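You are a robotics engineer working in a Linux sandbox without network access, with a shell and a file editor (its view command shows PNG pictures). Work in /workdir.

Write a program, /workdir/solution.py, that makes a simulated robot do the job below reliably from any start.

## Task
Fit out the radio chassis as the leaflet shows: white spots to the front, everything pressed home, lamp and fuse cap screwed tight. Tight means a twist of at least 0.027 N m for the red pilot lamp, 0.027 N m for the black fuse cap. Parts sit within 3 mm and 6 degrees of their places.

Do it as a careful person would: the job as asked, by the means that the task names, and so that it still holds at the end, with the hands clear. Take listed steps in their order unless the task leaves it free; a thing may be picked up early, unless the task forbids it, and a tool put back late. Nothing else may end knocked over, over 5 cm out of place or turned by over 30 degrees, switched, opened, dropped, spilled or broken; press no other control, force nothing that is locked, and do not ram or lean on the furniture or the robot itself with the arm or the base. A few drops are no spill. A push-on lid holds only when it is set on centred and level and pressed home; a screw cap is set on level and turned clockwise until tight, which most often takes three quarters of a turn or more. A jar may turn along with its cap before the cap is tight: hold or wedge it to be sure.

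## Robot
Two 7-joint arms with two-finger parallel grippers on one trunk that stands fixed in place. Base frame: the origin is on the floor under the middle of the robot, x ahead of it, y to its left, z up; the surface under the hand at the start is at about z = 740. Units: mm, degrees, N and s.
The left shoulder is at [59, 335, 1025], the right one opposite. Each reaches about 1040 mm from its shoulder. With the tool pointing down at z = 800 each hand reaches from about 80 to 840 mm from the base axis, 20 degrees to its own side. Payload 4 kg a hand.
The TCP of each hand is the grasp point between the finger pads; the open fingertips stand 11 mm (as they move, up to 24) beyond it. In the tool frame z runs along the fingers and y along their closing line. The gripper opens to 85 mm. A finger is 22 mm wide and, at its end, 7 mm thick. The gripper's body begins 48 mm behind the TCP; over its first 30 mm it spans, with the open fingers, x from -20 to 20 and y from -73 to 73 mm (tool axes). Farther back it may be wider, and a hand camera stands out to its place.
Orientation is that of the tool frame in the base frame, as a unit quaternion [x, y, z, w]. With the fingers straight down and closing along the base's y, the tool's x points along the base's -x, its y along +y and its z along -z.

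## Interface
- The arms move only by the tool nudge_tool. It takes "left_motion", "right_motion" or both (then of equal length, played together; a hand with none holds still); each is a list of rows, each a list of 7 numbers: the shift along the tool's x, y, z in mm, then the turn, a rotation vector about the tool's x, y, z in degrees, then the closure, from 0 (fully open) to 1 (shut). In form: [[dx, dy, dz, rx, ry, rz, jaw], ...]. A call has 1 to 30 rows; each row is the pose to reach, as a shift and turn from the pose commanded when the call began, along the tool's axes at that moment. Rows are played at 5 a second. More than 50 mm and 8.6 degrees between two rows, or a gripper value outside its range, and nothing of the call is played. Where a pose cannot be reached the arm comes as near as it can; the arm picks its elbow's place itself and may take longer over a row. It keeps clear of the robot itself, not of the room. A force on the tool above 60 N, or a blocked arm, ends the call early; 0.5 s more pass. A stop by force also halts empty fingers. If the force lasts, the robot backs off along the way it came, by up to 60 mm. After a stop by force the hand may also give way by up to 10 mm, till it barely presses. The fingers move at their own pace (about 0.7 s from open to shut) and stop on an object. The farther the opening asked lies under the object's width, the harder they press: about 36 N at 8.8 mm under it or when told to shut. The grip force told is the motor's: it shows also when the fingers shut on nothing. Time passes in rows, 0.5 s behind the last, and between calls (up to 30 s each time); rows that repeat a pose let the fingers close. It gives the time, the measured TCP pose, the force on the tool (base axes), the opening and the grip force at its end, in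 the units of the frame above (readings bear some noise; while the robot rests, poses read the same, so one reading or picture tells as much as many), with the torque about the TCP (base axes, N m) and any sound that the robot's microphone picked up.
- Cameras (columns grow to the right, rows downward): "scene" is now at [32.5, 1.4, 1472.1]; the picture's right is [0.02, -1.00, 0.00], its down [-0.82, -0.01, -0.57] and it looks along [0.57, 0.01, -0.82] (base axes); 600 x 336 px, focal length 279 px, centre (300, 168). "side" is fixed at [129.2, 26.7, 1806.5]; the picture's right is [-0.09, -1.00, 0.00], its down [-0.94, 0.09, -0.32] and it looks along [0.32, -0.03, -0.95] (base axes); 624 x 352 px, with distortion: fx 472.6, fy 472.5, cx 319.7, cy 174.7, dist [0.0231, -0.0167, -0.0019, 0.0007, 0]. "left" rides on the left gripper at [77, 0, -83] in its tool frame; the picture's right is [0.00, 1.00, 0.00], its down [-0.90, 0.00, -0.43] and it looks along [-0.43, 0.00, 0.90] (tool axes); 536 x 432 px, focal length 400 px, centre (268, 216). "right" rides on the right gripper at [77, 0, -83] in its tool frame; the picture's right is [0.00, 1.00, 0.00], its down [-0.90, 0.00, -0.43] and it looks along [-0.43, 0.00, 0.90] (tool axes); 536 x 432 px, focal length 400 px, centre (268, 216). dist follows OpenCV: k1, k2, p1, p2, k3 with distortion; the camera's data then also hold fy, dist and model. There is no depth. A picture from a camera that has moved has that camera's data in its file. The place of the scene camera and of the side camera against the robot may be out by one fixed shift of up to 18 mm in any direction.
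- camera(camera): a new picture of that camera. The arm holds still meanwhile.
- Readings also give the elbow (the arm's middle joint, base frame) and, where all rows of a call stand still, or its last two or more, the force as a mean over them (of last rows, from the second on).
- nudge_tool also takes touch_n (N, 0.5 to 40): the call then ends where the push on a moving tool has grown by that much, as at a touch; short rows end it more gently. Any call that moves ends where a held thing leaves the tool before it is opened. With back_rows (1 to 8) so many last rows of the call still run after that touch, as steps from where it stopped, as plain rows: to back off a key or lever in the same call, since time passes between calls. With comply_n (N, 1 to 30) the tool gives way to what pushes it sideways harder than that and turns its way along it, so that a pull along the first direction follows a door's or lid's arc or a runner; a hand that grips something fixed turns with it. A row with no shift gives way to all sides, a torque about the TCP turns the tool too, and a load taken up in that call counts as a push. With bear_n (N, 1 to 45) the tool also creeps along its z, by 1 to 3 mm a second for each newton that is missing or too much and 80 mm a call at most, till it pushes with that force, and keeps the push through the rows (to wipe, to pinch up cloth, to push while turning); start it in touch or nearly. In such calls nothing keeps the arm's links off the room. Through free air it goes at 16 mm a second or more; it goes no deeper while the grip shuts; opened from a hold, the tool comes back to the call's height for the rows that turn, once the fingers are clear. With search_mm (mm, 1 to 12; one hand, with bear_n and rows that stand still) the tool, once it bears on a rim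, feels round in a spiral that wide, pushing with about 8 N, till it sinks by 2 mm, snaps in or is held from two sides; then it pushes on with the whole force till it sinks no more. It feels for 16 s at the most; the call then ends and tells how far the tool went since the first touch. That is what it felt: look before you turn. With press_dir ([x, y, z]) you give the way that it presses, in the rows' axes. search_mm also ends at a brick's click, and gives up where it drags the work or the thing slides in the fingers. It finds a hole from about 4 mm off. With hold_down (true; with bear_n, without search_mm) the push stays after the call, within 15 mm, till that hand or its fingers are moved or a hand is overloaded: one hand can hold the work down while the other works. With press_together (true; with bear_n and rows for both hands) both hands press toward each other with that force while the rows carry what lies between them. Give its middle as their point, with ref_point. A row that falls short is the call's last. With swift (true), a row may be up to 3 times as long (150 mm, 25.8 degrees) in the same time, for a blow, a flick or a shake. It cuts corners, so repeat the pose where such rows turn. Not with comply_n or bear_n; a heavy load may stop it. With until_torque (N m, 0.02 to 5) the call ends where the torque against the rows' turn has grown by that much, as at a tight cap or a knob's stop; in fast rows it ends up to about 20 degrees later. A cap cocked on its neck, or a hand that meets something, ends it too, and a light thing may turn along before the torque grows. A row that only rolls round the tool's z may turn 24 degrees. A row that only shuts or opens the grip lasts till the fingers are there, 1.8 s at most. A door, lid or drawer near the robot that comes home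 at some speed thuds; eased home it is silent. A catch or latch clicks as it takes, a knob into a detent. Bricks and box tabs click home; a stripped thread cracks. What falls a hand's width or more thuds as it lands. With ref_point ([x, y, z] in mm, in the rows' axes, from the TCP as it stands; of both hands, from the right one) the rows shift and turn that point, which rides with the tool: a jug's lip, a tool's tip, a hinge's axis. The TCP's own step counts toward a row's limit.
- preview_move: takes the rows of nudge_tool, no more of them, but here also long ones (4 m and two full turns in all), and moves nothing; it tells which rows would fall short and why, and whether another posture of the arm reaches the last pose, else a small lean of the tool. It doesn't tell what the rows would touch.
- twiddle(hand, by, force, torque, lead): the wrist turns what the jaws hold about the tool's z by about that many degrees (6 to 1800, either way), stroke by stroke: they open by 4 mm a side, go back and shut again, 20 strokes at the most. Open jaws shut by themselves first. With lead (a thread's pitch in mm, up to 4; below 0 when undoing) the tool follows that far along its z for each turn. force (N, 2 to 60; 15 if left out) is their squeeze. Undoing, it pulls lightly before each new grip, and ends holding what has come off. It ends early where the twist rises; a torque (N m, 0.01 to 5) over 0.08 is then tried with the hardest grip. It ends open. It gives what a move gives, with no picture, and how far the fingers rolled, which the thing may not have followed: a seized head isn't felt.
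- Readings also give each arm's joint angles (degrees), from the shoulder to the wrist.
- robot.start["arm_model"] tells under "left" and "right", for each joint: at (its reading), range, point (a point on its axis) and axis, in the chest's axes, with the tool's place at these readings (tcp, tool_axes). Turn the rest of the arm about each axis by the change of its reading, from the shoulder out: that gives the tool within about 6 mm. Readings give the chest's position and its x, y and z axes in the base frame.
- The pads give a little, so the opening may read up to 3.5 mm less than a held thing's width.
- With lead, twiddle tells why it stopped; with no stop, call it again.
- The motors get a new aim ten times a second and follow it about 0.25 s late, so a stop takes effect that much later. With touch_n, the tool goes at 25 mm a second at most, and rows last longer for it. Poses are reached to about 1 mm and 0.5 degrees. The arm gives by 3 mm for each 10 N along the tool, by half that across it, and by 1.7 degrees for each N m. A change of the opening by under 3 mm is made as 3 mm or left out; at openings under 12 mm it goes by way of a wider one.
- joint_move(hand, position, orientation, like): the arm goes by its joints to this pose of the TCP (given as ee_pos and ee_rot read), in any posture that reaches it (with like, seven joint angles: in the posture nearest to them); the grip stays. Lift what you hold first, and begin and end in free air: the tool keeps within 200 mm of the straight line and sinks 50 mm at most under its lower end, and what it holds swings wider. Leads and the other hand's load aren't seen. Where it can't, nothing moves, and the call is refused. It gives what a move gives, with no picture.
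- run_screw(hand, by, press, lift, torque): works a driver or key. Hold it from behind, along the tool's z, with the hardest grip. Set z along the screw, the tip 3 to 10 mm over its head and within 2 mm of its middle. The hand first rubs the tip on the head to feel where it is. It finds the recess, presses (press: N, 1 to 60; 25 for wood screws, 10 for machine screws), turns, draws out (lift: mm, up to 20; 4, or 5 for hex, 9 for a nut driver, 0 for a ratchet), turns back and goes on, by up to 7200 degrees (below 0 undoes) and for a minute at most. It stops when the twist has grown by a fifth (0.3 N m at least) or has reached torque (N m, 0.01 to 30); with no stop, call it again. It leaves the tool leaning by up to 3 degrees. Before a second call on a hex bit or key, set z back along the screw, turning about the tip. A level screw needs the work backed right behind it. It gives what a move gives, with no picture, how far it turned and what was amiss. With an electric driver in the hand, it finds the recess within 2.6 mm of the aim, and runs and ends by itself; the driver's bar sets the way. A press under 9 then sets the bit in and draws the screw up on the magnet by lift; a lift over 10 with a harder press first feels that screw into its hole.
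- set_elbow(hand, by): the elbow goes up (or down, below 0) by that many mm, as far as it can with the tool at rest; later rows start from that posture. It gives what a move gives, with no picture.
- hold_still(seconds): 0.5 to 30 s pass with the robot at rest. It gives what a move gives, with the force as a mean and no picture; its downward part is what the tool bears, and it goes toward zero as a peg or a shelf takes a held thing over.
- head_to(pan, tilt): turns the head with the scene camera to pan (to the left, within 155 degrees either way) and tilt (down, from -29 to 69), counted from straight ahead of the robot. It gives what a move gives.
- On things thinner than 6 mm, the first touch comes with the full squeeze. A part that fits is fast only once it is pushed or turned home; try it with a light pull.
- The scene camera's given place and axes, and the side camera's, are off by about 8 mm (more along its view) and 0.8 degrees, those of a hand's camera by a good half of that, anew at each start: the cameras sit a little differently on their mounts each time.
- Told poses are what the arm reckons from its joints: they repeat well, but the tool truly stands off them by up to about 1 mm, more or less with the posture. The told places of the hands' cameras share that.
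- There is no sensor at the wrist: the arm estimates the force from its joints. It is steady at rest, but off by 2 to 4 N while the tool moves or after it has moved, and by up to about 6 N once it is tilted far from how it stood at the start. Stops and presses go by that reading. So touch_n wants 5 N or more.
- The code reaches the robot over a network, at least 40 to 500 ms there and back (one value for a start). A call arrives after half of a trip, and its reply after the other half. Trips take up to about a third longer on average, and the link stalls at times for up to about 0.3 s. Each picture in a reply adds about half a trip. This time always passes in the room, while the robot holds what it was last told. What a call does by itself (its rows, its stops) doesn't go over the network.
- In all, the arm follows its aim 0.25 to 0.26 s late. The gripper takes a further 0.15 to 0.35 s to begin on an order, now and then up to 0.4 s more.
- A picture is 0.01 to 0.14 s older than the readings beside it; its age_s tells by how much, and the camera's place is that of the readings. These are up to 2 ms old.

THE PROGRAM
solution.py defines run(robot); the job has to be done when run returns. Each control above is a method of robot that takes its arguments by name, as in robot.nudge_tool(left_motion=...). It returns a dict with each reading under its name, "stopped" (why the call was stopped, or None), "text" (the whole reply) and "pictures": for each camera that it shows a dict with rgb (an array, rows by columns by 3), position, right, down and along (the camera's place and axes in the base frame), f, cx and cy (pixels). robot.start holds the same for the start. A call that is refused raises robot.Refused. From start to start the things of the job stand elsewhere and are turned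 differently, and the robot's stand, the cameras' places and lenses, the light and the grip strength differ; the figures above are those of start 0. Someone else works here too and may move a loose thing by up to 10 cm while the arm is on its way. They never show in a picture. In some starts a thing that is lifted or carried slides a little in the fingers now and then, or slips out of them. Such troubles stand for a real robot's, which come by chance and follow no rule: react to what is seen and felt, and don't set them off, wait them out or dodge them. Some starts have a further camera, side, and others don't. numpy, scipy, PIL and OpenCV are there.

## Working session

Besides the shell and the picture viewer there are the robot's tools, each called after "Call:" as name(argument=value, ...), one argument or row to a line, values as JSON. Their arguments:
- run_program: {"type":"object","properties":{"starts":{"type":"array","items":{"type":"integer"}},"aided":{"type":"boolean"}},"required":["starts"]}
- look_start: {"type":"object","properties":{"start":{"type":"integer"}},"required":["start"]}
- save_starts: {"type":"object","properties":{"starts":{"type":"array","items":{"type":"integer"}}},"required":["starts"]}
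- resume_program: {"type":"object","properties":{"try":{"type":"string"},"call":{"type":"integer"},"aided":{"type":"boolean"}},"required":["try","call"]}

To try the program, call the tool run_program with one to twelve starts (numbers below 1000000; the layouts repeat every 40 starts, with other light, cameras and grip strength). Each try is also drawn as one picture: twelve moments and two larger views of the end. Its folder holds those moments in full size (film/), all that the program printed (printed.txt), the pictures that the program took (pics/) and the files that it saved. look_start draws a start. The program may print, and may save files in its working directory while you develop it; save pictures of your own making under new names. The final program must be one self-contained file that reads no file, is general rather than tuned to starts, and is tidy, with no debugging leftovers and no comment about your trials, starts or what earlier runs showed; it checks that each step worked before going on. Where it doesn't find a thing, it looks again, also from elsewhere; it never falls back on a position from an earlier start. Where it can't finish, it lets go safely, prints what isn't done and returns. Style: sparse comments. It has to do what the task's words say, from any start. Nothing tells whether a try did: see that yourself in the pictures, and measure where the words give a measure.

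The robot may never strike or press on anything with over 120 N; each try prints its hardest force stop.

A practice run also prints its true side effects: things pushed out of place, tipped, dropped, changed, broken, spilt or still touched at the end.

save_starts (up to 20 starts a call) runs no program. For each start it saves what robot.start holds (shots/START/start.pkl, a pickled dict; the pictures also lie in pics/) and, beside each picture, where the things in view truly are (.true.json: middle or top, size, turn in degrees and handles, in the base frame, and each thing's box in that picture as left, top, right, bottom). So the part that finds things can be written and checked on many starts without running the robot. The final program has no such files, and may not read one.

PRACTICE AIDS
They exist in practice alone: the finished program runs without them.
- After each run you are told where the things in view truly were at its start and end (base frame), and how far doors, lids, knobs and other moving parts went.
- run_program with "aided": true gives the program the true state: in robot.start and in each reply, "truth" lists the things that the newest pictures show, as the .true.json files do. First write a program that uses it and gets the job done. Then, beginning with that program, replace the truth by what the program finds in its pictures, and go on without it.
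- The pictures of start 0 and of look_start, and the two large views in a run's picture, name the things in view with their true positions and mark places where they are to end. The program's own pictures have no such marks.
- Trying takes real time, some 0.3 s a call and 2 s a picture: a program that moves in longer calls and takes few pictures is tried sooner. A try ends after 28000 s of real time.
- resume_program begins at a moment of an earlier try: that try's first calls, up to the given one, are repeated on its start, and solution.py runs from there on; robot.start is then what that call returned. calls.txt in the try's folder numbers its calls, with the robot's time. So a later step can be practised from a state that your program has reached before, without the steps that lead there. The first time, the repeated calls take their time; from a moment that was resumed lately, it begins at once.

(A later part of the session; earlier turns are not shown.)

```bash
cd /workdir && cat src/e_bench.py src/f_plan.py
```

```text
# ---------------------------------------------------------------- the bench

EASE = ("metal", "red", "blue", "green", "yellow", "gold", "orange", "cream", "brown", "grey", "black")


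class Bench:
    """What is known of the things on the table."""

    def __init__(self):
        self.chassis, self.rack, self.tray = self.boards = make_boards()
        self.leaflet = make_leaflet()
        self.steps = leaflet_steps()
        self.parts = [part for step in self.steps for part in step]
        self.table = np.zeros((0, 1, 2), np.float32)

    def solids(self, but=()):
        things = (*self.boards, self.leaflet, *self.parts)
        return [thing for thing in things if thing.pose is not None and thing not in but]

    def room(self, points, margins=0.0, but=()):
        """The least distance from the points to the table and the things on it, if under 25."""
        points, margins = np.asarray(points), np.broadcast_to(margins, len(points))
        least = min((points[:, 2] - TABLE - margins).min(), 25)
        for solid in self.solids(but):
            low, high = solid.bounds()
            near = ((points > low - 30) & (points < high + 30)).all(1)
            if near.any():
                least = min(least, (solid.distance(points[near]) - margins[near]).min())
        return least

    def hand_room(self, pose, opening, but=()):
        points, margins = hand_points(round(opening))
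        return self.room(to_world(pose, points), margins, but)

    def ground(self, point):
        return max([TABLE] + [board.top for board in self.boards if board.covers(point)])

    def holes(self):
        return to_world(self.rack.pose, [(x, y, 0) for x, y, _ in RACK_HOLES])

    def free_places(self, part, near, count=8):
        """The nearest level places with room all round for the part."""
        disc = np.concatenate([circle(0, 0, 0, (part.shape.height / 2 + 24) * share, 16)[0] for share in (0.3, 0.65, 1)])
        grid = level_grid(shift(*near[:2]), (360, 360), 24).reshape(-1, 3)
        places = []
        for place in sorted(grid, key=lambda place: np.linalg.norm(place[:2] - near[:2])):
            if len(places) < count and self.on_table(place, 90):
                place = place + self.ground(place) * UP
                if (all(np.linalg.norm(place - other) > 80 for other in places)
                        and all(np.ptp(1 * board.covers(place + disc)) == 0 for board in self.boards)
                        and not self.chassis.covers(place) and self.room(place + disc + 14 * UP, but=[part]) > 12):
                    places.append(place)
        return places

    def seat(self, part, height):
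        return self.chassis.pose @ shift(*part.socket, height)

    def in_socket(self, part):
        foot = to_local(self.seat(part, part.entry), part.pose[:3, 3])
        return np.hypot(*foot[:2]) < 4 and foot[2] < -2 and lean(part.pose) < 6

    def doubt(self, point):
        """Has the loose parts near a point looked for again."""
        for part in self.parts:
            part.sure &= part.fitted or part.pose is not None and np.linalg.norm(part.centre - point) > 120

    def add_table(self, view):
        """Widens the table's known outline by the baize that the view shows."""
        baize = cv2.findNonZero(cv2.erode(np.uint8(view.likeness("baize") > 0.85), np.ones((7, 7))))
        if baize is not None:
            points = np.float32(view.on_level(baize[::7], TABLE)[..., :2])
            points = points[np.linalg.norm(points[:, 0] - view.eye[:2], axis=-1) < 600]
            self.table = cv2.convexHull(np.r_[self.table, points]) if len(points) else self.table

    def on_table(self, point, margin=0.0):
        return cv2.pointPolygonTest(self.table, (float(point[0]), float(point[1])), True) > margin

    def matcher(self, part, views, held=False):
        fittings = [box for box in self.chassis.corners[1:] if np.linalg.norm(box.mean(0)[:2] - part.socket) > 5]
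        bodies = [*to_world(self.chassis.pose, fittings), *to_world(self.leaflet.pose, self.leaflet.corners)]
        bodies += [to_world(other.pose, other.shape.hull) for other in self.parts
                   if other is not part and (other.sure or other.fitted)]
        bodies *= not held
        masks = [np.pad(np.ones(view.size[::-1] - 2, np.uint8), 1) for view in views]
        for view, mask in zip(views, masks):
            for body in (*bodies, *to_world(view.fingers.pose, view.fingers.corners)):
                view.paint(mask, body, 0)
        return Matcher(part.shape, views, masks, [self.chassis])

    def resting_poses(self, part, view, pixel):
        """Ways in which the part could rest on the ray through a pixel, as (poses, manner)."""
        for (manner, poses, anchors), level in itertools.product(part.shape.rests, {TABLE, *(b.top for b in self.boards)}):
            for anchor in anchors:
                place = view.on_level(pixel, level + anchor) - anchor * UP
                possible = self.on_table(place, -5) or any(board.covers(place, 60) for board in self.boards)
                if manner == "leaning":
                    possible &= any(board.covers(place, 30) and board.top > level for board in self.boards)
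                elif manner == "sunk" and part.kind == "plug":
                    hole = min(self.holes(), key=lambda hole: np.linalg.norm(hole - place))
                    place, possible = hole, np.linalg.norm(hole - place) < 25
                elif manner == "sunk":
                    possible = self.tray.covers(place)
                if possible and self.ground(place) == level:
                    yield shift(*place) @ poses, manner

    def guesses(self, part, matcher, near, reach):
        """The likeliest resting poses at the patches of the part's colour, as (pose, manner)."""
        rated = {}
        for view, mask in zip(matcher.views, matcher.masks):
            patches = cv2.medianBlur(np.uint8(view.evidence(part.colour) * mask > 0.4), 3)
            _, _, sizes, pixels = cv2.connectedComponentsWithStats(patches)
            within = np.linalg.norm((view.on_level(pixels, TABLE + 35) - near)[:, :2], axis=1) < reach
            for i in [i for i in np.argsort(-sizes[:, 4]) if i and within[i] and sizes[i, 4] > 35][:10]:
                for poses, manner in self.resting_poses(part, view, pixels[i]):
                    place = (*(poses[0, :3, 3] // 6), len(poses), manner)
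                    if place not in rated:
                        rating = matcher.rate(poses, manner)
                        rated[place] = rating.max(), poses[rating.argmax()], manner
        best = []
        for _, pose, manner in sorted(rated.values(), key=lambda guess: -guess[0]):
            if len(best) < 7 and all(np.linalg.norm(pose - other) > 9 for other, _ in best):
                best.append((pose, manner))
        return best

    def can_lean(self, part, pose):
        body = to_world(pose, part.shape.hull)
        upper = body[body[:, 2] > self.ground(to_world(pose, part.shape.middle * UP)) + 9]
        return len(upper) == 0 or self.room(upper, but=[part]) < 6 or self.chassis.covers(body).any()

    def recognise(self, part, views, near, reach):
        """The best pose of the part within reach of a point, and its merit from 0 to 1."""
        shape, matcher = part.shape, self.matcher(part, views)
        tries = [(*matcher.improve(pose, manner), manner) for pose, manner in self.guesses(part, matcher, near, reach)]
        tries.sort(key=lambda result: -result[1])
        finalists = [(pose, manner) for pose, rating, manner in tries[:5] if rating > 0.6 * tries[0][1]]
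        finalists += [(pose @ shift(z=2 * shape.middle) @ ry(180), manner) for pose, manner in finalists[:2] if manner != "sunk"]
        finalists += [(matcher.improve(pose, "leaning")[0], "leaning") for pose, manner in finalists[:2]
                      if manner == "level" and self.can_lean(part, pose)]
        if part.pose is not None and self.in_socket(part):
            yaw = bearing(part.pose[:3, 0] @ self.chassis.pose[:3, :3])
            finalists += [(self.seat(part, height) @ rz(yaw), "sunk") for height in (part.home, part.entry - 5)]
        if part.sure:
            sunk = part.pose[2, 3] < self.ground(part.pose[:3, 3]) - 5 and lean(part.pose) < 4
            finalists.append((part.pose, "sunk" if sunk else "level" if abs(wrap(lean(part.pose), 90)) < 4 else "leaning"))
        best = None, 0.0
        for pose, manner in finalists:
            as_before = pose is part.pose
            spread = (2, 2, 2, 4, 4, 4) if manner == "leaning" else (2, 2, 0.3, 0.6, 0.6, 4)
            pose, support = refine_part(shape, pose, views, self.solids([part]), spread)
            merit = np.sqrt(max(matcher.rate(pose[None], manner)[0], 0) * support) * (1 + 0.12 * as_before)
            merit += {"sunk": 0.04, "level": 0.05 * pose[2, 2] * (part.kind == "push"), "leaning": -0.04}[manner]
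            merit -= 0.1 * (pose[2, 2] < -0.9) + 0.15 * np.linalg.norm((pose[:3, 3] - near)[:2] / reach) ** 4
            if merit > best[1] and (manner != "leaning" or self.can_lean(part, pose)):
                best = pose, merit
        return best

    def is_gone(self, part, views):
        """Whether views that ought to show the part where it was show something else."""
        solids = self.solids([part])
        ends = to_world(part.pose, np.outer([part.shape.middle, part.shape.height], UP))
        views = [view for view in views if view.sees(ends + 5 * UP, solids).all()]
        if not views:
            return False
        pose, support = refine_part(part.shape, part.pose, views, solids, (1.5, 1.5, 0.5, 1, 1, 2), reaches=(4, 2, 1.5))
        return self.matcher(part, views, held=True).rate(pose[None], "sunk")[0] * support < 0.05

    def review(self, views):
        for part in self.parts:
            part.sure = part.sure and (part.fitted or not self.is_gone(part, views))

    def identify(self, parts, views, near, reach):
        """Places those of the parts that the views show; the easy ones go first and mask the rest."""
        for part in sorted(parts, key=lambda part: (EASE.index(part.colour), -part.shape.height)):
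            pose, merit = self.recognise(part, views, near, reach)
            if merit > 0.35:
                part.is_seen_at(pose)


# ---------------------------------------------------------------- planning

# purpose: fit (into its socket), stand (upright, to take it anew), lay (where there is more
# room) or drag (away from a wall). grasp: the tool's pose in the part's frame.
Move = namedtuple("Move", "purpose arm part grasp width opening target cost")
PURPOSES = ("fit", "stand", "lay", "drag")
HOVER = 50.0


def grasp_turns(purpose, part, pose):
    """Turns of the tool in the part's frame that leave the jaws about level, each with its cost."""
    shape, upright = part.shape, abs(pose[2, 2]) > 0.98
    if shape.depth or upright:
        azimuths = range(0, 360, 90 if shape.depth else 15)
    else:
        azimuths = bearing(pose[2]) + np.array([0, 180])
    turns = []
    for azimuth, pitch in itertools.product(azimuths, np.arange(-180, 180, 7.5)):
        off_spot = abs(wrap(azimuth + 90)) * (part.period == 360 and purpose == "fit")
        if purpose == "fit" and part.kind == "plug" and (off_spot > 50 or abs(pitch) > 46 or not upright):
            continue
        if purpose == "lay":
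            turns.append((0, rz(azimuth) @ ry(pitch) @ rx(180)))
        elif abs(pitch) <= 60:
            turns.append((abs(pitch) + pitch ** 2 / 100 + off_spot / 4, rz(azimuth) @ ry(pitch) @ rx(180)))
    if purpose == "lay" and shape.height < 75:
        turns += [(40, rz(bearing(pose[2]) + roll) @ ry(90) @ rx(180) @ rz(end))
                  for roll in range(-30, 31, 10) for end in (90, -90)]
    return [(cost + 180 - lean(pose @ turn), turn) for cost, turn in turns
            if lean(pose @ turn) > 118 and abs((pose @ turn)[2, 1]) < 0.42]


def lying(shape, pose):
    """The part on its side on a level at the origin, with the same side up as in the pose."""
    roll = bearing(pose[2]) - wrap(bearing(pose[2]), 90) * bool(shape.depth)
    flat = ry(-90) @ rz(-roll) @ shift(z=-shape.height / 2)
    return shift(z=-to_world(flat, shape.hull)[:, 2].min()) @ flat


def way_out(tool):
    """Up, as nearly as the jaws can go without moving toward what is between them."""
    return unit(UP - tool[2, 1] * tool[:3, 1])


class Planner:
    """Chooses the next move that brings a part nearer to its socket."""

    def __init__(self, bench, arms):
        self.bench, self.arms = bench, arms
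        self.failed = []

    def by_distance(self, pose):
        return sorted(self.arms, key=lambda arm: np.linalg.norm(arm.shoulder - pose[:3, 3]))

    def plan(self, part):
        arms = self.by_distance(part.pose)
        fits = [move for arm in arms if (move := self.cheapest("fit", arm, part, part.pose))]
        if fits:
            return min(fits, key=lambda move: move.cost + 25 * (move.arm is not arms[0]))
        return self.regrasp(part) or self.drag(arms[0], part)

    def regrasp(self, part):
        return next(filter(None, (self.cheapest(purpose, arm, part, part.pose)
                                  for arm in self.by_distance(part.pose) for purpose in ("stand", "lay"))), None)

    def make_room(self, part):
        """A move that takes the nearest loose neighbour out of the way."""
        loose = [other for other in self.bench.parts if other is not part and other.pose is not None and not other.fitted]
        near = sorted((np.linalg.norm(other.centre - part.centre), i) for i, other in enumerate(loose))
        moves = filter(None, (self.regrasp(loose[i]) for distance, i in near if distance < 100))
        return next((move for move in moves if np.linalg.norm(move.target[:2, 3] - part.centre[:2]) > 100), None)

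    def leads_on(self, purpose, part, pose):
        arms = self.by_distance(pose)[:1 + (purpose == "stand")]
        return purpose == "fit" or any(self.cheapest(later, arm, part, pose, np.inf)
                                       for later in PURPOSES[:PURPOSES.index(purpose)] for arm in arms)

    def cheapest(self, purpose, arm, part, pose, margin=3.0):
        """A move whose cost is within the margin of the least, or None."""
        targets = self.targets(purpose, part, pose)
        spin = tilt_and_spin(arm.aim)[2]
        turns = [(cost + abs(wrap(bearing((pose @ turn)[:3, 0]) - spin)) / 40, turn)
                 for cost, turn in grasp_turns(purpose, part, pose)]
        best, limit, leads_on = None, np.inf, {}
        for cost, turn in sorted(turns, key=lambda turn: turn[0]):
            rough = shift(z=part.shape.grips[0]) @ turn @ shift(z=-10)
            if cost >= limit or (cost := cost + self.strain(arm, pose @ rough)) >= limit:
                continue
            ends = []
            for extra, grasp, width, opening in self.grips(part.shape, turn):
                if cost + extra + min(ends, default=[0])[0] >= limit:
                    continue
                start = cost + extra + self.crowding(arm, pose @ grasp, opening, part)
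                if start < limit and not ends:
                    ends = sorted((far + self.strain(arm, target @ rough, pose @ rough), i)
                                  for i, (far, target) in enumerate(targets) if cost + far < limit)
                for end, i in ends:
                    if start + end >= limit or list(leads_on.values()).count(False) > 20:
                        break
                    total = start + end + self.crowding(arm, targets[i][1] @ grasp, opening, part)
                    if total < limit and i not in leads_on:
                        leads_on[i] = self.leads_on(purpose, part, targets[i][1])
                    if total < limit and leads_on[i]:
                        best = Move(purpose, arm, part, grasp, width, opening, targets[i][1], total)
                        limit = total - margin
        return best

    @staticmethod
    def grips(shape, turn):
        """Places of the fingers for a turn of the tool, as (cost, grasp, width, opening)."""
        heights = [shape.height / 2] if abs(turn[2, 1]) > 0.9 else shape.grips
        for rank, height in enumerate(heights):
            body = to_local(shift(z=height) @ turn, shape.hull)
            width = np.ptp(body[np.hypot(body[:, 0], body[:, 2]) < 12, 1])
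            for depth, shallow in ((16, 0), (10, 2), (6, 6), (4, 14), (1, 20 if shape.depth else 50)):
                grasp = shift(z=height) @ turn @ shift(z=depth - tip_length(width))
                for gap, narrow in ((12, 0), (7, 8)):
                    yield 10 * rank + shallow + narrow, grasp, width, min(width + gap, 85)

    def drag(self, arm, part):
        """Sweeps a part that can't be gripped to where it can, with the fingers astride it or shut behind it."""
        bench, shape, centre = self.bench, part.shape, part.centre
        body = to_world(part.pose, shape.hull)
        upper = body[body[:, 2] > body[:, 2].min() + 9]
        least = min(bench.room(upper, but=[part]), 1) - 2
        across = bearing(part.pose[:3, 2]) + np.array([90, -90])
        ways = [(way, True) for way in across] + [(bearing(board.pose[:3, 0]) + turn, False) for board in bench.boards
                                                  for turn in range(0, 360, 45) if board.covers(centre, 60)]
        options = []
        for (way, astride), length in itertools.product(ways, (22, 40, 70, 110)):
            ahead = rz(way)[:3, 0]
            steps = [ahead * step for step in np.linspace(0, length, length // 10 + 1)]
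            if not bench.on_table(centre + steps[-1], 45) or any(bench.room(upper + s, but=[part]) < least for s in steps):
                continue
            opening = 2 * shape.radius + 6 if astride else 0
            tips = centre if astride else centre + ahead * (((body - centre) @ ahead).min() - 18)
            for height, tilt, spin in itertools.product(np.arange(centre[2] - 2, body[:, 2].max() - 4, 2),
                                                        (0, 15, -15, 30, -30), range(90, 450, 180 if astride else 90)):
                tool = tool_pose((*tips[:2], height), (0, 0, way + spin)) @ ry(tilt) @ shift(z=-tip_length(opening))
                cost = self.strain(arm, tool) + length / 3 + 30 * (not astride)
                if cost < np.inf and all(self.crowding(arm, shift(*s) @ tool, opening, part) < np.inf for s in steps):
                    travel = steps[-1] + ahead * 5 * (not astride)
                    options.append(Move("drag", arm, part, inverse(part.pose) @ tool, 0, opening,
                                        shift(*travel) @ part.pose, cost))
                    break
        options.sort(key=lambda move: move.cost)
        return next((move for move in options[:24] if self.leads_on("drag", part, move.target)), next(iter(options), None))

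    def strain(self, arm, pose, before=None):
        """The cost of a pose near the limits of the arm or near one that failed; inf if out of reach."""
        above = shift(z=HOVER + 15) @ pose
        if arm.slack(above) < 0:
            return np.inf
        q = arm.posture(pose)
        if q is None or arm.posture(above) is None:
            return np.inf
        excess = [35 - q[5], q[5] - 100, (abs(q[4]) - 70) / 2, (abs(q[6]) - 140) / 2, abs(q[2]) / 4,
                  q[3] - 125, (15 - arm.slack(above)) / 3]
        cost = np.maximum(excess, 0).sum()
        if before is not None:
            cost += abs(arm.posture(before) - q)[4:].sum() / 25
        return cost + 40 * sum(np.linalg.norm((pose - other)[:3] * [60, 60, 60, 1]) < 25 for other in self.failed)

    def crowding(self, arm, tool, opening, part):
        """The cost of little room for the hand on its way to a pose; inf if it doesn't get there."""
        room = np.inf
        for height in (0, 14, 35):
            room = min(room, self.bench.hand_room(shift(*way_out(tool) * height) @ tool, opening, [part]))
            if room < 1:
                return np.inf
        if any(arm.posture(shift(z=height) @ tool) is None for height in (0, HOVER + 5)):
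            return np.inf
        return 8 * max(2.5 - room, 0) + max(6 - room, 0) / 2

    def targets(self, purpose, part, pose):
        """Poses that the part can be brought to, each with its cost."""
        bench, shape = self.bench, part.shape
        if purpose == "fit":
            return [(0, bench.seat(part, part.home) @ rz(yaw)) for yaw in range(0, 360, part.period or 15)]
        if purpose == "stand" and part.kind == "plug":
            places = [hole for hole in bench.holes()[:-1] if bench.room([hole + 26 * UP], but=[part]) > 24]
            rest = shift(z=-shape.base)
        elif purpose == "stand":
            places, rest = bench.free_places(part, pose[:3, 3]) * (part.kind == "push"), np.eye(4)
        else:
            places, rest = bench.free_places(part, pose[:3, 3]), lying(shape, pose)
        return [(np.linalg.norm(place - pose[:3, 3]) / 40 + np.linalg.norm(place[:2] - [400, 250]) / 40,
                 shift(*place) @ rz(yaw) @ rest) for place in places for yaw in range(0, 360, 20)]
```

```bash
cd /workdir && cat src/g_scout.py src/h_fit.py
```

```text
# ---------------------------------------------------------------- getting about and looking

class Scout:
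    """Moves the hands through free air and keeps the bench up to date from their cameras."""

    def __init__(self, robot):
        self.robot, self.bench = robot, Bench()
        self.left, self.right = self.arms = Arm(robot, "left"), Arm(robot, "right")
        self.active = None

    def travel(self, arm, goal, opening=None):
        if arm.posture(goal) is None:
            raise Trouble("a pose is out of reach")
        if opening is not None and not arm.load:
            arm.jaw = float(1 - opening / 85)
        if not arm.is_at(arm.aim):
            arm.aim = arm.pose

        def room(pose):
            least = self.bench.hand_room(pose, max(arm.opening, 85 * (1 - arm.jaw)), [arm.load])
            if arm.load:
                body = arm.load.shape.hull
                least = min(least, self.bench.room(to_world(pose @ inverse(arm.grasp), body), but=[arm.load]))
            return least

        wanted = min(room(arm.aim) - 1, room(goal) - 1, 22)
        for extra in (0, 25, 50, 80, 120, 170):
            poses = arm.route(goal, max(arm.aim[2, 3], goal[2, 3]) + extra)
            if all(room(pose) >= wanted for pose in poses):
                break
        stopped = arm.play(poses)
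        if not arm.is_at(goal):
            stopped = arm.swing(goal)
        if not arm.is_at(goal):
            raise Trouble(f"the {arm.side} arm fell short: {stopped}")

    def park(self, arm):
        poses = [tool_pose((380, 620 * arm.sign, 1010), (0, 0, tilt_and_spin(arm.aim)[2] + turn))
                 for turn in (0, 60, -60, 120, -120)]
        goal = min((pose for pose in poses if arm.posture(pose) is not None), key=arm.effort)
        self.travel(arm, goal)
        if arm.is_twisted():
            arm.swing(goal)

    def use(self, arm):
        if arm is not self.active:
            self.park(self.right if arm is self.left else self.left)
            self.active = arm

    def viewpoint(self, arm, point, azimuth, seen_at):
        """A tool pose that has the point at seen_at in its frame and the camera toward the azimuth."""
        axis = unit(np.cross(UP, arm.shoulder - point))
        for tilt, back in itertools.product((0, 8, 16, 24, 32, 42, -12, -24), (0, 40)):
            pose = tool_pose(point, (*axis[:2] * tilt, azimuth)) @ shift(*np.negative(seen_at) - back * UP)
            if arm.slack(pose) > 10 and arm.posture(pose) is not None and self.bench.hand_room(pose, 85) > 20:
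                return pose
        return None

    def picture(self, arm):
        picture = self.robot.camera(camera=arm.side)["pictures"][arm.side]
        view = View(picture, arm.mount_error, arm.gain, Blocks(finger_boxes(arm.opening), arm.pose))
        if arm.mount_error.any():
            self.bench.add_table(view)
        return view

    def look_round(self, arm, point, seen_at, count):
        """Views from all sides, taken in one sweep of the wrist."""
        self.use(arm)
        sweeps = []
        for first in np.arange(0, 360 / count, 15):
            poses = [self.viewpoint(arm, point, first + i * 360 / count, seen_at) for i in range(count)]
            sweep = sorted(((arm.posture(pose)[6], pose) for pose in poses if pose is not None), key=lambda s: s[0])
            sweeps += [sweep, sweep[::-1]] if sweep else []
        views = []
        for _, pose in min(sweeps, key=lambda s: abs(s[0][0] - arm.joints[6]) - 360 * len(s), default=[]):
            self.travel(arm, pose, 85)
            views.append(self.picture(arm))
        return views

    def look_from(self, arm, point, azimuth, seen_at, but=()):
        """A view of the point from as near to the azimuth as the arm reaches and nothing hides it."""
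        self.use(arm)
        for turn in sorted(range(-165, 181, 15), key=abs):
            pose = self.viewpoint(arm, point, azimuth + turn, seen_at)
            if pose is not None and not any(solid.hides(point[None], to_world(pose, CAMERA))[0]
                                            for solid in self.bench.solids(but)):
                self.travel(arm, pose, 85)
                return self.picture(arm)
        raise Trouble("there is no place to look from")

    def overview(self):
        """Places the boards roughly from the head camera."""
        bench = self.bench
        for pan, tilt in ((0, 55), (0, 42), (25, 50), (-25, 50), (0, 68)):
            self.robot.head_to(pan=pan, tilt=tilt)
            scene = View(self.robot.camera(camera="scene")["pictures"]["scene"])
            pose, fit = match_board(bench.chassis, [scene], (560, 0), 350, range(0, 360, 5), 6)
            sides = [match_board(bench.tray, [scene], pose[:3, 3] + [0, y, 0], 230, range(0, 180, 6), 6)
                     for y in (330, -330)]
            if fit > 0.42 and min(fit for _, fit in sides) > 0.3:
                bench.chassis.pose, bench.rack.pose, bench.tray.pose = pose, sides[0][0], sides[1][0]
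                scene.correct(np.zeros(6), colour_gain(bench.chassis, [scene]))
                bench.leaflet.pose = find_leaflet([scene], bench.chassis)
                return
        raise Trouble("the chassis, the rack and the tray are not in sight")

    def calibrate(self, arm):
        """Finds, on the chassis, how the hand camera sits on its mount and how it renders colours."""
        chassis = self.bench.chassis
        for height in (150, 175, 130):
            before = chassis.pose
            views = self.look_round(arm, before[:3, 3], (0, 0, height), 4)
            views += self.look_round(arm, before[:3, 3], (-90, 0, height + 70), 2)
            yaws = bearing(before[:3, 0]) + np.arange(-12, 13, 2)
            chassis.pose, _ = match_board(chassis, views, before[:3, 3], 130, yaws, 3)
            mount_error, chassis.pose, miss = calibrate_camera(chassis, views)
            if miss < 0.8:
                for view in views:
                    view.correct(mount_error, arm.gain)
                arm.mount_error, arm.gain = mount_error, colour_gain(chassis, views)
                return
        raise Trouble(f"the chassis is not clear in the {arm.side} hand's camera")

    def sweep(self, arm, board, count):
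        """Looks over the rack or the tray, places it exactly and returns the views."""
        bench, views = self.bench, []
        for height in (290, 250, 320):
            views += self.look_round(arm, board.pose[:3, 3], (0, 0, height), count)
            yaws = bearing(board.pose[:3, 0]) + np.add.outer(np.arange(0, 360, 90), np.arange(-10, 11, 2)).ravel()
            pose, _ = match_board(board, views, board.pose[:3, 3], 80, yaws, 3, [bench.chassis])
            board.pose, support, _ = refine_board(board, pose, views, [bench.chassis])
            if support > 0.4:
                return views
        raise Trouble(f"the {board.name} is not clear in the {arm.side} hand's camera")

    def survey(self):
        bench = self.bench
        for arm in self.arms:
            self.park(arm)
        self.overview()
        rough = bench.chassis.pose
        plugs = [part for part in bench.parts if part.kind == "plug"]
        others = [part for part in bench.parts if part.kind != "plug"]
        for arm, board, count, parts, reach in ((self.left, bench.rack, 6, plugs, 400),
                                                (self.right, bench.tray, 3, others, 260)):
            self.calibrate(arm)
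            views = self.sweep(arm, board, count)
            bench.identify(parts, views, board.pose[:3, 3], reach)
        bench.leaflet.pose = shift(*np.clip((bench.chassis.pose - rough)[:2, 3], -30, 30)) @ bench.leaflet.pose
        for part in bench.parts:
            if not part.sure:
                with suppress(Trouble):
                    self.search(part)

    def nearest_arm(self, point):
        return min(self.arms, key=lambda arm: np.linalg.norm(arm.shoulder - point) - 120 * (arm is self.active))

    def search(self, part):
        """Looks for a part round where it was last, and then over the whole bench."""
        bench = self.bench
        store = bench.rack if part.kind == "plug" else bench.tray
        places = [] if part.pose is None else [(part.centre, 190, 170)]
        places += [(store.pose[:3, 3], 290, 340), (bench.chassis.pose[:3, 3], 230, 300)]
        places += [(place, 230, 220) for place in circle(*store.pose[:3, 3], 200, 4)[0]]
        for place, height, reach in places:
            place = np.r_[place[:2], bench.ground(place)]
            views = self.look_round(self.nearest_arm(place), place, (0, 0, height), 3 if reach < 300 else 5)
            bench.review(views)
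            bench.identify([other for other in bench.parts if not (other.sure or other.fitted)], views, place, reach)
            if part.sure:
                return
        part.pose = None
        raise Trouble("it is nowhere to be seen")

    def confirm(self, part, view):
        """Takes the part's exact pose from a close view."""
        pose, merit = self.bench.recognise(part, [view], part.centre, 130)
        if merit < 0.35:
            part.sure = False
            raise Trouble("it is not where it was")
        part.is_seen_at(pose)
        turn = find_spot(part, part.pose, view, self.bench.solids([part])) if part.period == 360 else None
        if turn is not None:
            part.pose, part.spot_known = part.pose @ rz(turn), True
        elif not part.spot_known and lean(part.pose) > 45:
            part.pose = part.pose @ rz(bearing(to_local(part.pose, view.eye)) - 90)

    def look_for_spot(self, part):
        arm, azimuth = self.nearest_arm(part.centre), bearing(-part.pose[:3, 1])
        for turn in (0, 120, -120, 60, -60, 180):
            view = self.look_from(arm, to_world(part.pose, 25 * UP), azimuth + turn, (-40, 0, 135), [part])
            self.confirm(part, view)
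            if part.spot_known or lean(part.pose) > 11:
                return
        raise Trouble("its white spot is not to be seen")

    def check_load(self, arm, view):
        """Measures how the held part sits in the fingers."""
        part = arm.load
        matcher = self.bench.matcher(part, [view], held=True)
        slid = np.array([shift(z=-drop) @ part.pose for drop in range(0, 31, 3)])
        slid = matcher.improve(slid[matcher.rate(slid, "held").argmax()], "held", arm.pose)[0]
        fits = []
        for start, spread, favour in ((part.pose, (1.2, 0.4, 1, 0.7, 2, 1), 1.15), (slid, (3, 0.5, 4, 1, 5, 1), 1)):
            pose, support = refine_part(part.shape, start, [view], [], spread, arm.pose)
            fits.append((favour * np.sqrt(max(matcher.rate(pose[None], "held")[0], 0) * support), pose))
        merit, pose = max(fits, key=lambda fit: fit[0])
        if merit > 0.3:
            turn = find_spot(part, pose, view, [], 40 if part.spot_known else 180) if part.period == 360 else None
            part.pose = pose if turn is None or not part.spot_known else pose @ rz(turn)
            arm.grasp = inverse(part.pose) @ arm.pose

    def check_board(self, arm, board, view):
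        """Follows a board in a view, or in more if it is not where it was; returns how it has moved."""
        before, solids = board.pose, self.bench.solids([self.bench.leaflet])
        board.pose, support, count = refine_board(board, before, [view], solids, (1.5, 1.5, 0.3))
        if support < 0.35 and count > 40 and board is self.bench.chassis:
            views = self.look_round(arm, before[:3, 3], (70, 0, 260), 3)
            pose, _ = match_board(board, views, before[:3, 3], 120, bearing(before[:3, 0]) + np.arange(-40, 41, 2), 3)
            board.pose, _, _ = refine_board(board, pose, views)
        for part in self.bench.parts:
            if part.fitted:
                part.pose = self.bench.seat(part, part.home)
        return board.pose @ inverse(before)

    def inspect(self):
        """Whether every part is seen in its place; those that are not count as undone again."""
        bench = self.bench
        centre = bench.chassis.pose[:3, 3]
        views = self.look_round(self.nearest_arm(centre), centre, (0, 0, 210), 3)
        for part in bench.parts:
            if bench.is_gone(part, views):
                part.fitted = part.sure = False
        return all(part.fitted for part in bench.parts)


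# ---------------------------------------------------------------- doing the job

class Fitter(Scout):
    TIGHT = 0.06

    def __init__(self, robot):
        super().__init__(robot)
        self.planner = Planner(self.bench, self.arms)
        self.way_back = None

    def work(self):
        self.survey()
        for _ in range(3):
            for step in self.bench.steps:
                for part in step * 3:
                    self.fit(part)
                if not all(part.fitted for part in step):
                    raise Trouble("a step of the leaflet could not be finished")
            if self.inspect():
                return

    def fit(self, part):
        troubles = 0
        for _ in range(9):
            if part.fitted or troubles >= 3:
                return
            try:
                self.advance(part)
            except Trouble as trouble:
                print(f"{part.name}: {trouble}")
                troubles += 1 if part.pose is not None else 3
                self.recover()

    def advance(self, part):
        """Makes one move that brings the part nearer to being home."""
        if not part.sure:
            self.search(part)
        if not part.spot_known and lean(part.pose) < 11:
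            self.look_for_spot(part)
        move = self.planner.plan(part) or self.planner.make_room(part)
        if move is None:
            part.sure = False
            raise Trouble("there is no way to take it")
        arm = move.arm
        self.use(arm)
        if not self.reach_for(move):
            return
        if move.purpose == "drag":
            return self.drag(move)
        self.take(move)
        if move.purpose != "fit":
            return self.set_down(move)
        arm.sounds = ""
        if not self.bench.in_socket(part):
            self.insert(move)
        if part.kind == "screw":
            self.screw(move)
        else:
            self.press_home(move)
        part.pose, part.fitted = self.bench.seat(part, part.home), True

    def recover(self):
        """Leaves the hand empty and in free air."""
        arm = self.active
        if arm is None:
            return
        if arm.load:
            arm.load.sure = False
            try:
                if not self.bench.in_socket(arm.load):
                    self.set_down(self.way_back)
            except Trouble:
                if arm.load:
                    with suppress(Trouble):
                        arm.line(shift(z=TABLE - arm.aim[2, 3]) @ arm.aim, touch_n=8)
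        self.let_go(arm, max(arm.opening + 10, 20))

    def let_go(self, arm, opening):
        arm.load = None
        arm.ease()
        arm.set_opening(opening)
        if self.bench.hand_room(arm.aim, opening) < 20:
            arm.line(shift(*way_out(arm.aim) * HOVER) @ arm.aim, 20)

    def reach_for(self, move):
        """Brings the fingers round the part; False if a last look calls for another plan."""
        arm, part = move.arm, move.part
        expected = part.pose
        tool = expected @ move.grasp
        above = shift(*way_out(tool) * HOVER)
        self.planner.failed.append(tool)
        self.travel(arm, above @ tool, move.opening)
        if not self.bench.in_socket(part):
            self.confirm(part, self.picture(arm))
        grip = to_world(move.grasp, 12 * UP)
        drift = to_world(part.pose, grip) - to_world(expected, grip)
        turn = Rotation.from_matrix((part.pose @ inverse(expected))[:3, :3]).as_rotvec(degrees=True)
        if np.linalg.norm(drift) > 6 or np.linalg.norm(turn) > 10:
            self.planner.failed.pop()
            return False
        pivot = shift(*to_world(expected, grip))
        tool = shift(*drift) @ pivot @ rz(turn[2]) @ inverse(pivot) @ tool
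        arm.line(above @ tool)
        arm.line(tool, touch_n=9)
        if not arm.is_at(tool):
            self.bench.doubt(part.centre)
            raise Trouble("the hand was stopped on its way down")
        self.planner.failed.pop()
        return True

    def drag(self, move):
        arm, part = move.arm, move.part
        arm.line(move.target @ move.grasp, touch_n=14)
        part.pose, part.sure = arm.pose @ inverse(move.grasp), False
        self.let_go(arm, move.opening)

    def take(self, move):
        arm, part = move.arm, move.part
        arm.set_opening(0)
        if abs(arm.opening - move.width) > 4.5:
            part.sure = False
            raise Trouble("the fingers did not close on it")
        held = inverse(arm.pose) @ part.pose
        middle = part.shape.height / 2 if abs(held[1, 2]) > 0.9 else to_world(move.grasp, 12 * UP)[2]
        arm.load, arm.grasp = part, inverse(shift(y=-to_world(held, middle * UP)[1]) @ held)
        self.way_back = move._replace(purpose="stand", target=part.pose)
        if not self.bench.in_socket(part):
            arm.line(shift(z=35) @ arm.aim, 12)

    def line_up(self, arm, target, height, board=None):
        """Brings the held part over a target, looks at both and returns the tool pose that puts it there."""
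        self.travel(arm, shift(z=height) @ target @ arm.grasp)
        for _ in range(3):
            view, before = self.picture(arm), target @ arm.grasp
            self.check_load(arm, view)
            if board:
                target = self.check_board(arm, board, view) @ target
            tool = target @ arm.grasp
            if np.linalg.norm((tool - before)[:3] * [40, 40, 40, 1]) < 7:
                break
            self.travel(arm, shift(z=height) @ tool)
        arm.line(shift(z=height) @ tool)
        return tool

    def set_down(self, move):
        arm, part, bench = move.arm, move.part, self.bench
        in_hole = part.shape.stem and lean(move.target) < 10 and move.target[2, 3] < bench.ground(move.target[:3, 3]) - 5
        board = bench.rack if in_hole and part.kind == "plug" else None
        tool = self.line_up(arm, move.target, 30, board)
        arm.line(shift(z=-6) @ tool, 3, touch_n=8)
        if in_hole and arm.pose[2, 3] > tool[2, 3] + 5:
            arm.feel_round(4, 9)
        if arm.pose[2, 3] > tool[2, 3] + 6:
            self.planner.failed.append(tool)
            arm.line(shift(z=25) @ arm.aim)
            bench.doubt(part.centre)
            raise Trouble("it did not go all the way down")
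        part.pose = move.target
        self.let_go(arm, move.opening)

    def insert(self, move):
        """Enters the held part into its socket."""
        arm, part, bench = move.arm, move.part, self.bench
        yaw = bearing((inverse(bench.chassis.pose) @ move.target)[:, 0])
        enough = 2.2 if part.kind == "plug" else 0.35 * (part.entry - part.home)
        height = 58 if part.shape is CAN else 18

        def depth():
            return bench.chassis.top + part.entry - part.pose[2, 3]

        for twist in (0, 4, -4):
            tool = self.line_up(arm, bench.seat(part, part.entry) @ rz(yaw + twist), height, bench.chassis)
            if not arm.line(shift(z=4) @ tool, touch_n=9):
                arm.trim(shift(z=4) @ tool)
                arm.push(part.entry - part.home + 10, 13)
            if -4 < depth() < enough:
                arm.feel_round(3, 15)
            if depth() > enough:
                return
            arm.line(shift(z=height + depth()) @ arm.aim)
        raise Trouble("it did not enter its socket")

    def press_home(self, move):
        arm, part = move.arm, move.part
        if part.kind == "plug" and "snap" not in arm.sounds:
            arm.push(part.pose[2, 3] - self.bench.seat(part, part.home)[2, 3] + 18, 40)
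        self.let_go(arm, move.opening)
        if "snap" in arm.sounds:
            return
        top = self.bench.seat(part, part.home + part.shape.height)[:3, 3]
        edge = np.array([-np.clip(arm.aim[2, 0] * 120, -11, 11), 0, tip_length(0)])
        tool = shift(*top - to_world(arm.aim, edge)) @ arm.aim
        arm.line(shift(z=25) @ tool)
        arm.set_opening(0)
        felt = arm.line(shift(z=-7) @ tool, 3, touch_n=8)
        touched = arm.aim
        for depth in (14, 22, 28, 34) if felt else ():
            if arm.line(shift(z=-depth) @ touched, 2) or "snap" in arm.sounds or arm.force[2] > 50:
                break
        arm.line(shift(z=30) @ tool)
        if "snap" not in arm.sounds and abs(touched[2, 3] - tool[2, 3]) > 1.5:
            part.sure = False
            raise Trouble("it did not snap home")

    def screw(self, move):
        arm, part = move.arm, move.part
        upright, stops = lean(arm.aim) > 176, 0
        for _ in range(6 if upright else 30):
            rolled, tight = self.twiddle(arm) if upright else self.stroke(move)
            stops = (stops * (rolled < 25) + 1) * tight
            if stops == 2:
                break
        self.let_go(arm, move.opening)
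        if stops < 2:
            raise Trouble("it did not screw tight")

    def twiddle(self, arm):
        """Turns what is between the fingers; returns how far, and whether it got tight."""
        arm.load = None
        stopped = arm.call("twiddle", hand=arm.side, by=1200, force=15, torque=self.TIGHT, lead=1.5)
        arm.aim, arm.jaw = arm.pose, 1 - min(arm.opening / 85, 1)
        return arm.reply.get("fingers rolled", 0), "torque" in str(stopped)

    def stroke(self, move):
        """As twiddle, for a leaning tool: one swing of the hand about the upright screw."""
        arm = move.arm
        axis = shift(*self.bench.seat(move.part, 0)[:3, 3])

        def swing(step):
            poses = (axis @ rz(step * i) @ inverse(axis) @ arm.aim for i in range(1, 21))
            return list(itertools.takewhile(
                lambda pose: arm.posture(pose) is not None and abs(arm.posture(pose)[6]) < 150
                and self.bench.hand_room(pose, move.opening, [move.part]) > 1, poses))

        arm.load = None
        arm.set_opening(move.opening)
        arm.play(swing(5))
        arm.set_opening(move.width - 4)
        start = tilt_and_spin(arm.pose)[2]
        stopped = arm.play(swing(-5), until_torque=2 * self.TIGHT)
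        return wrap(start - tilt_and_spin(arm.pose)[2]), "torque" in str(stopped)

    def withdraw(self):
        with suppress(Trouble):
            self.recover()
        for arm in self.arms:
            with suppress(Trouble):
                self.park(arm)


def run(robot):
    fitter = Fitter(robot)
    try:
        fitter.work()
    except Trouble as trouble:
        print(f"Stopping: {trouble}.")
    fitter.withdraw()
    undone = [part.name for part in fitter.bench.parts if not part.fitted]
    print("Not done: " + ", ".join(undone) + "." if undone else "All parts are fitted.")
```

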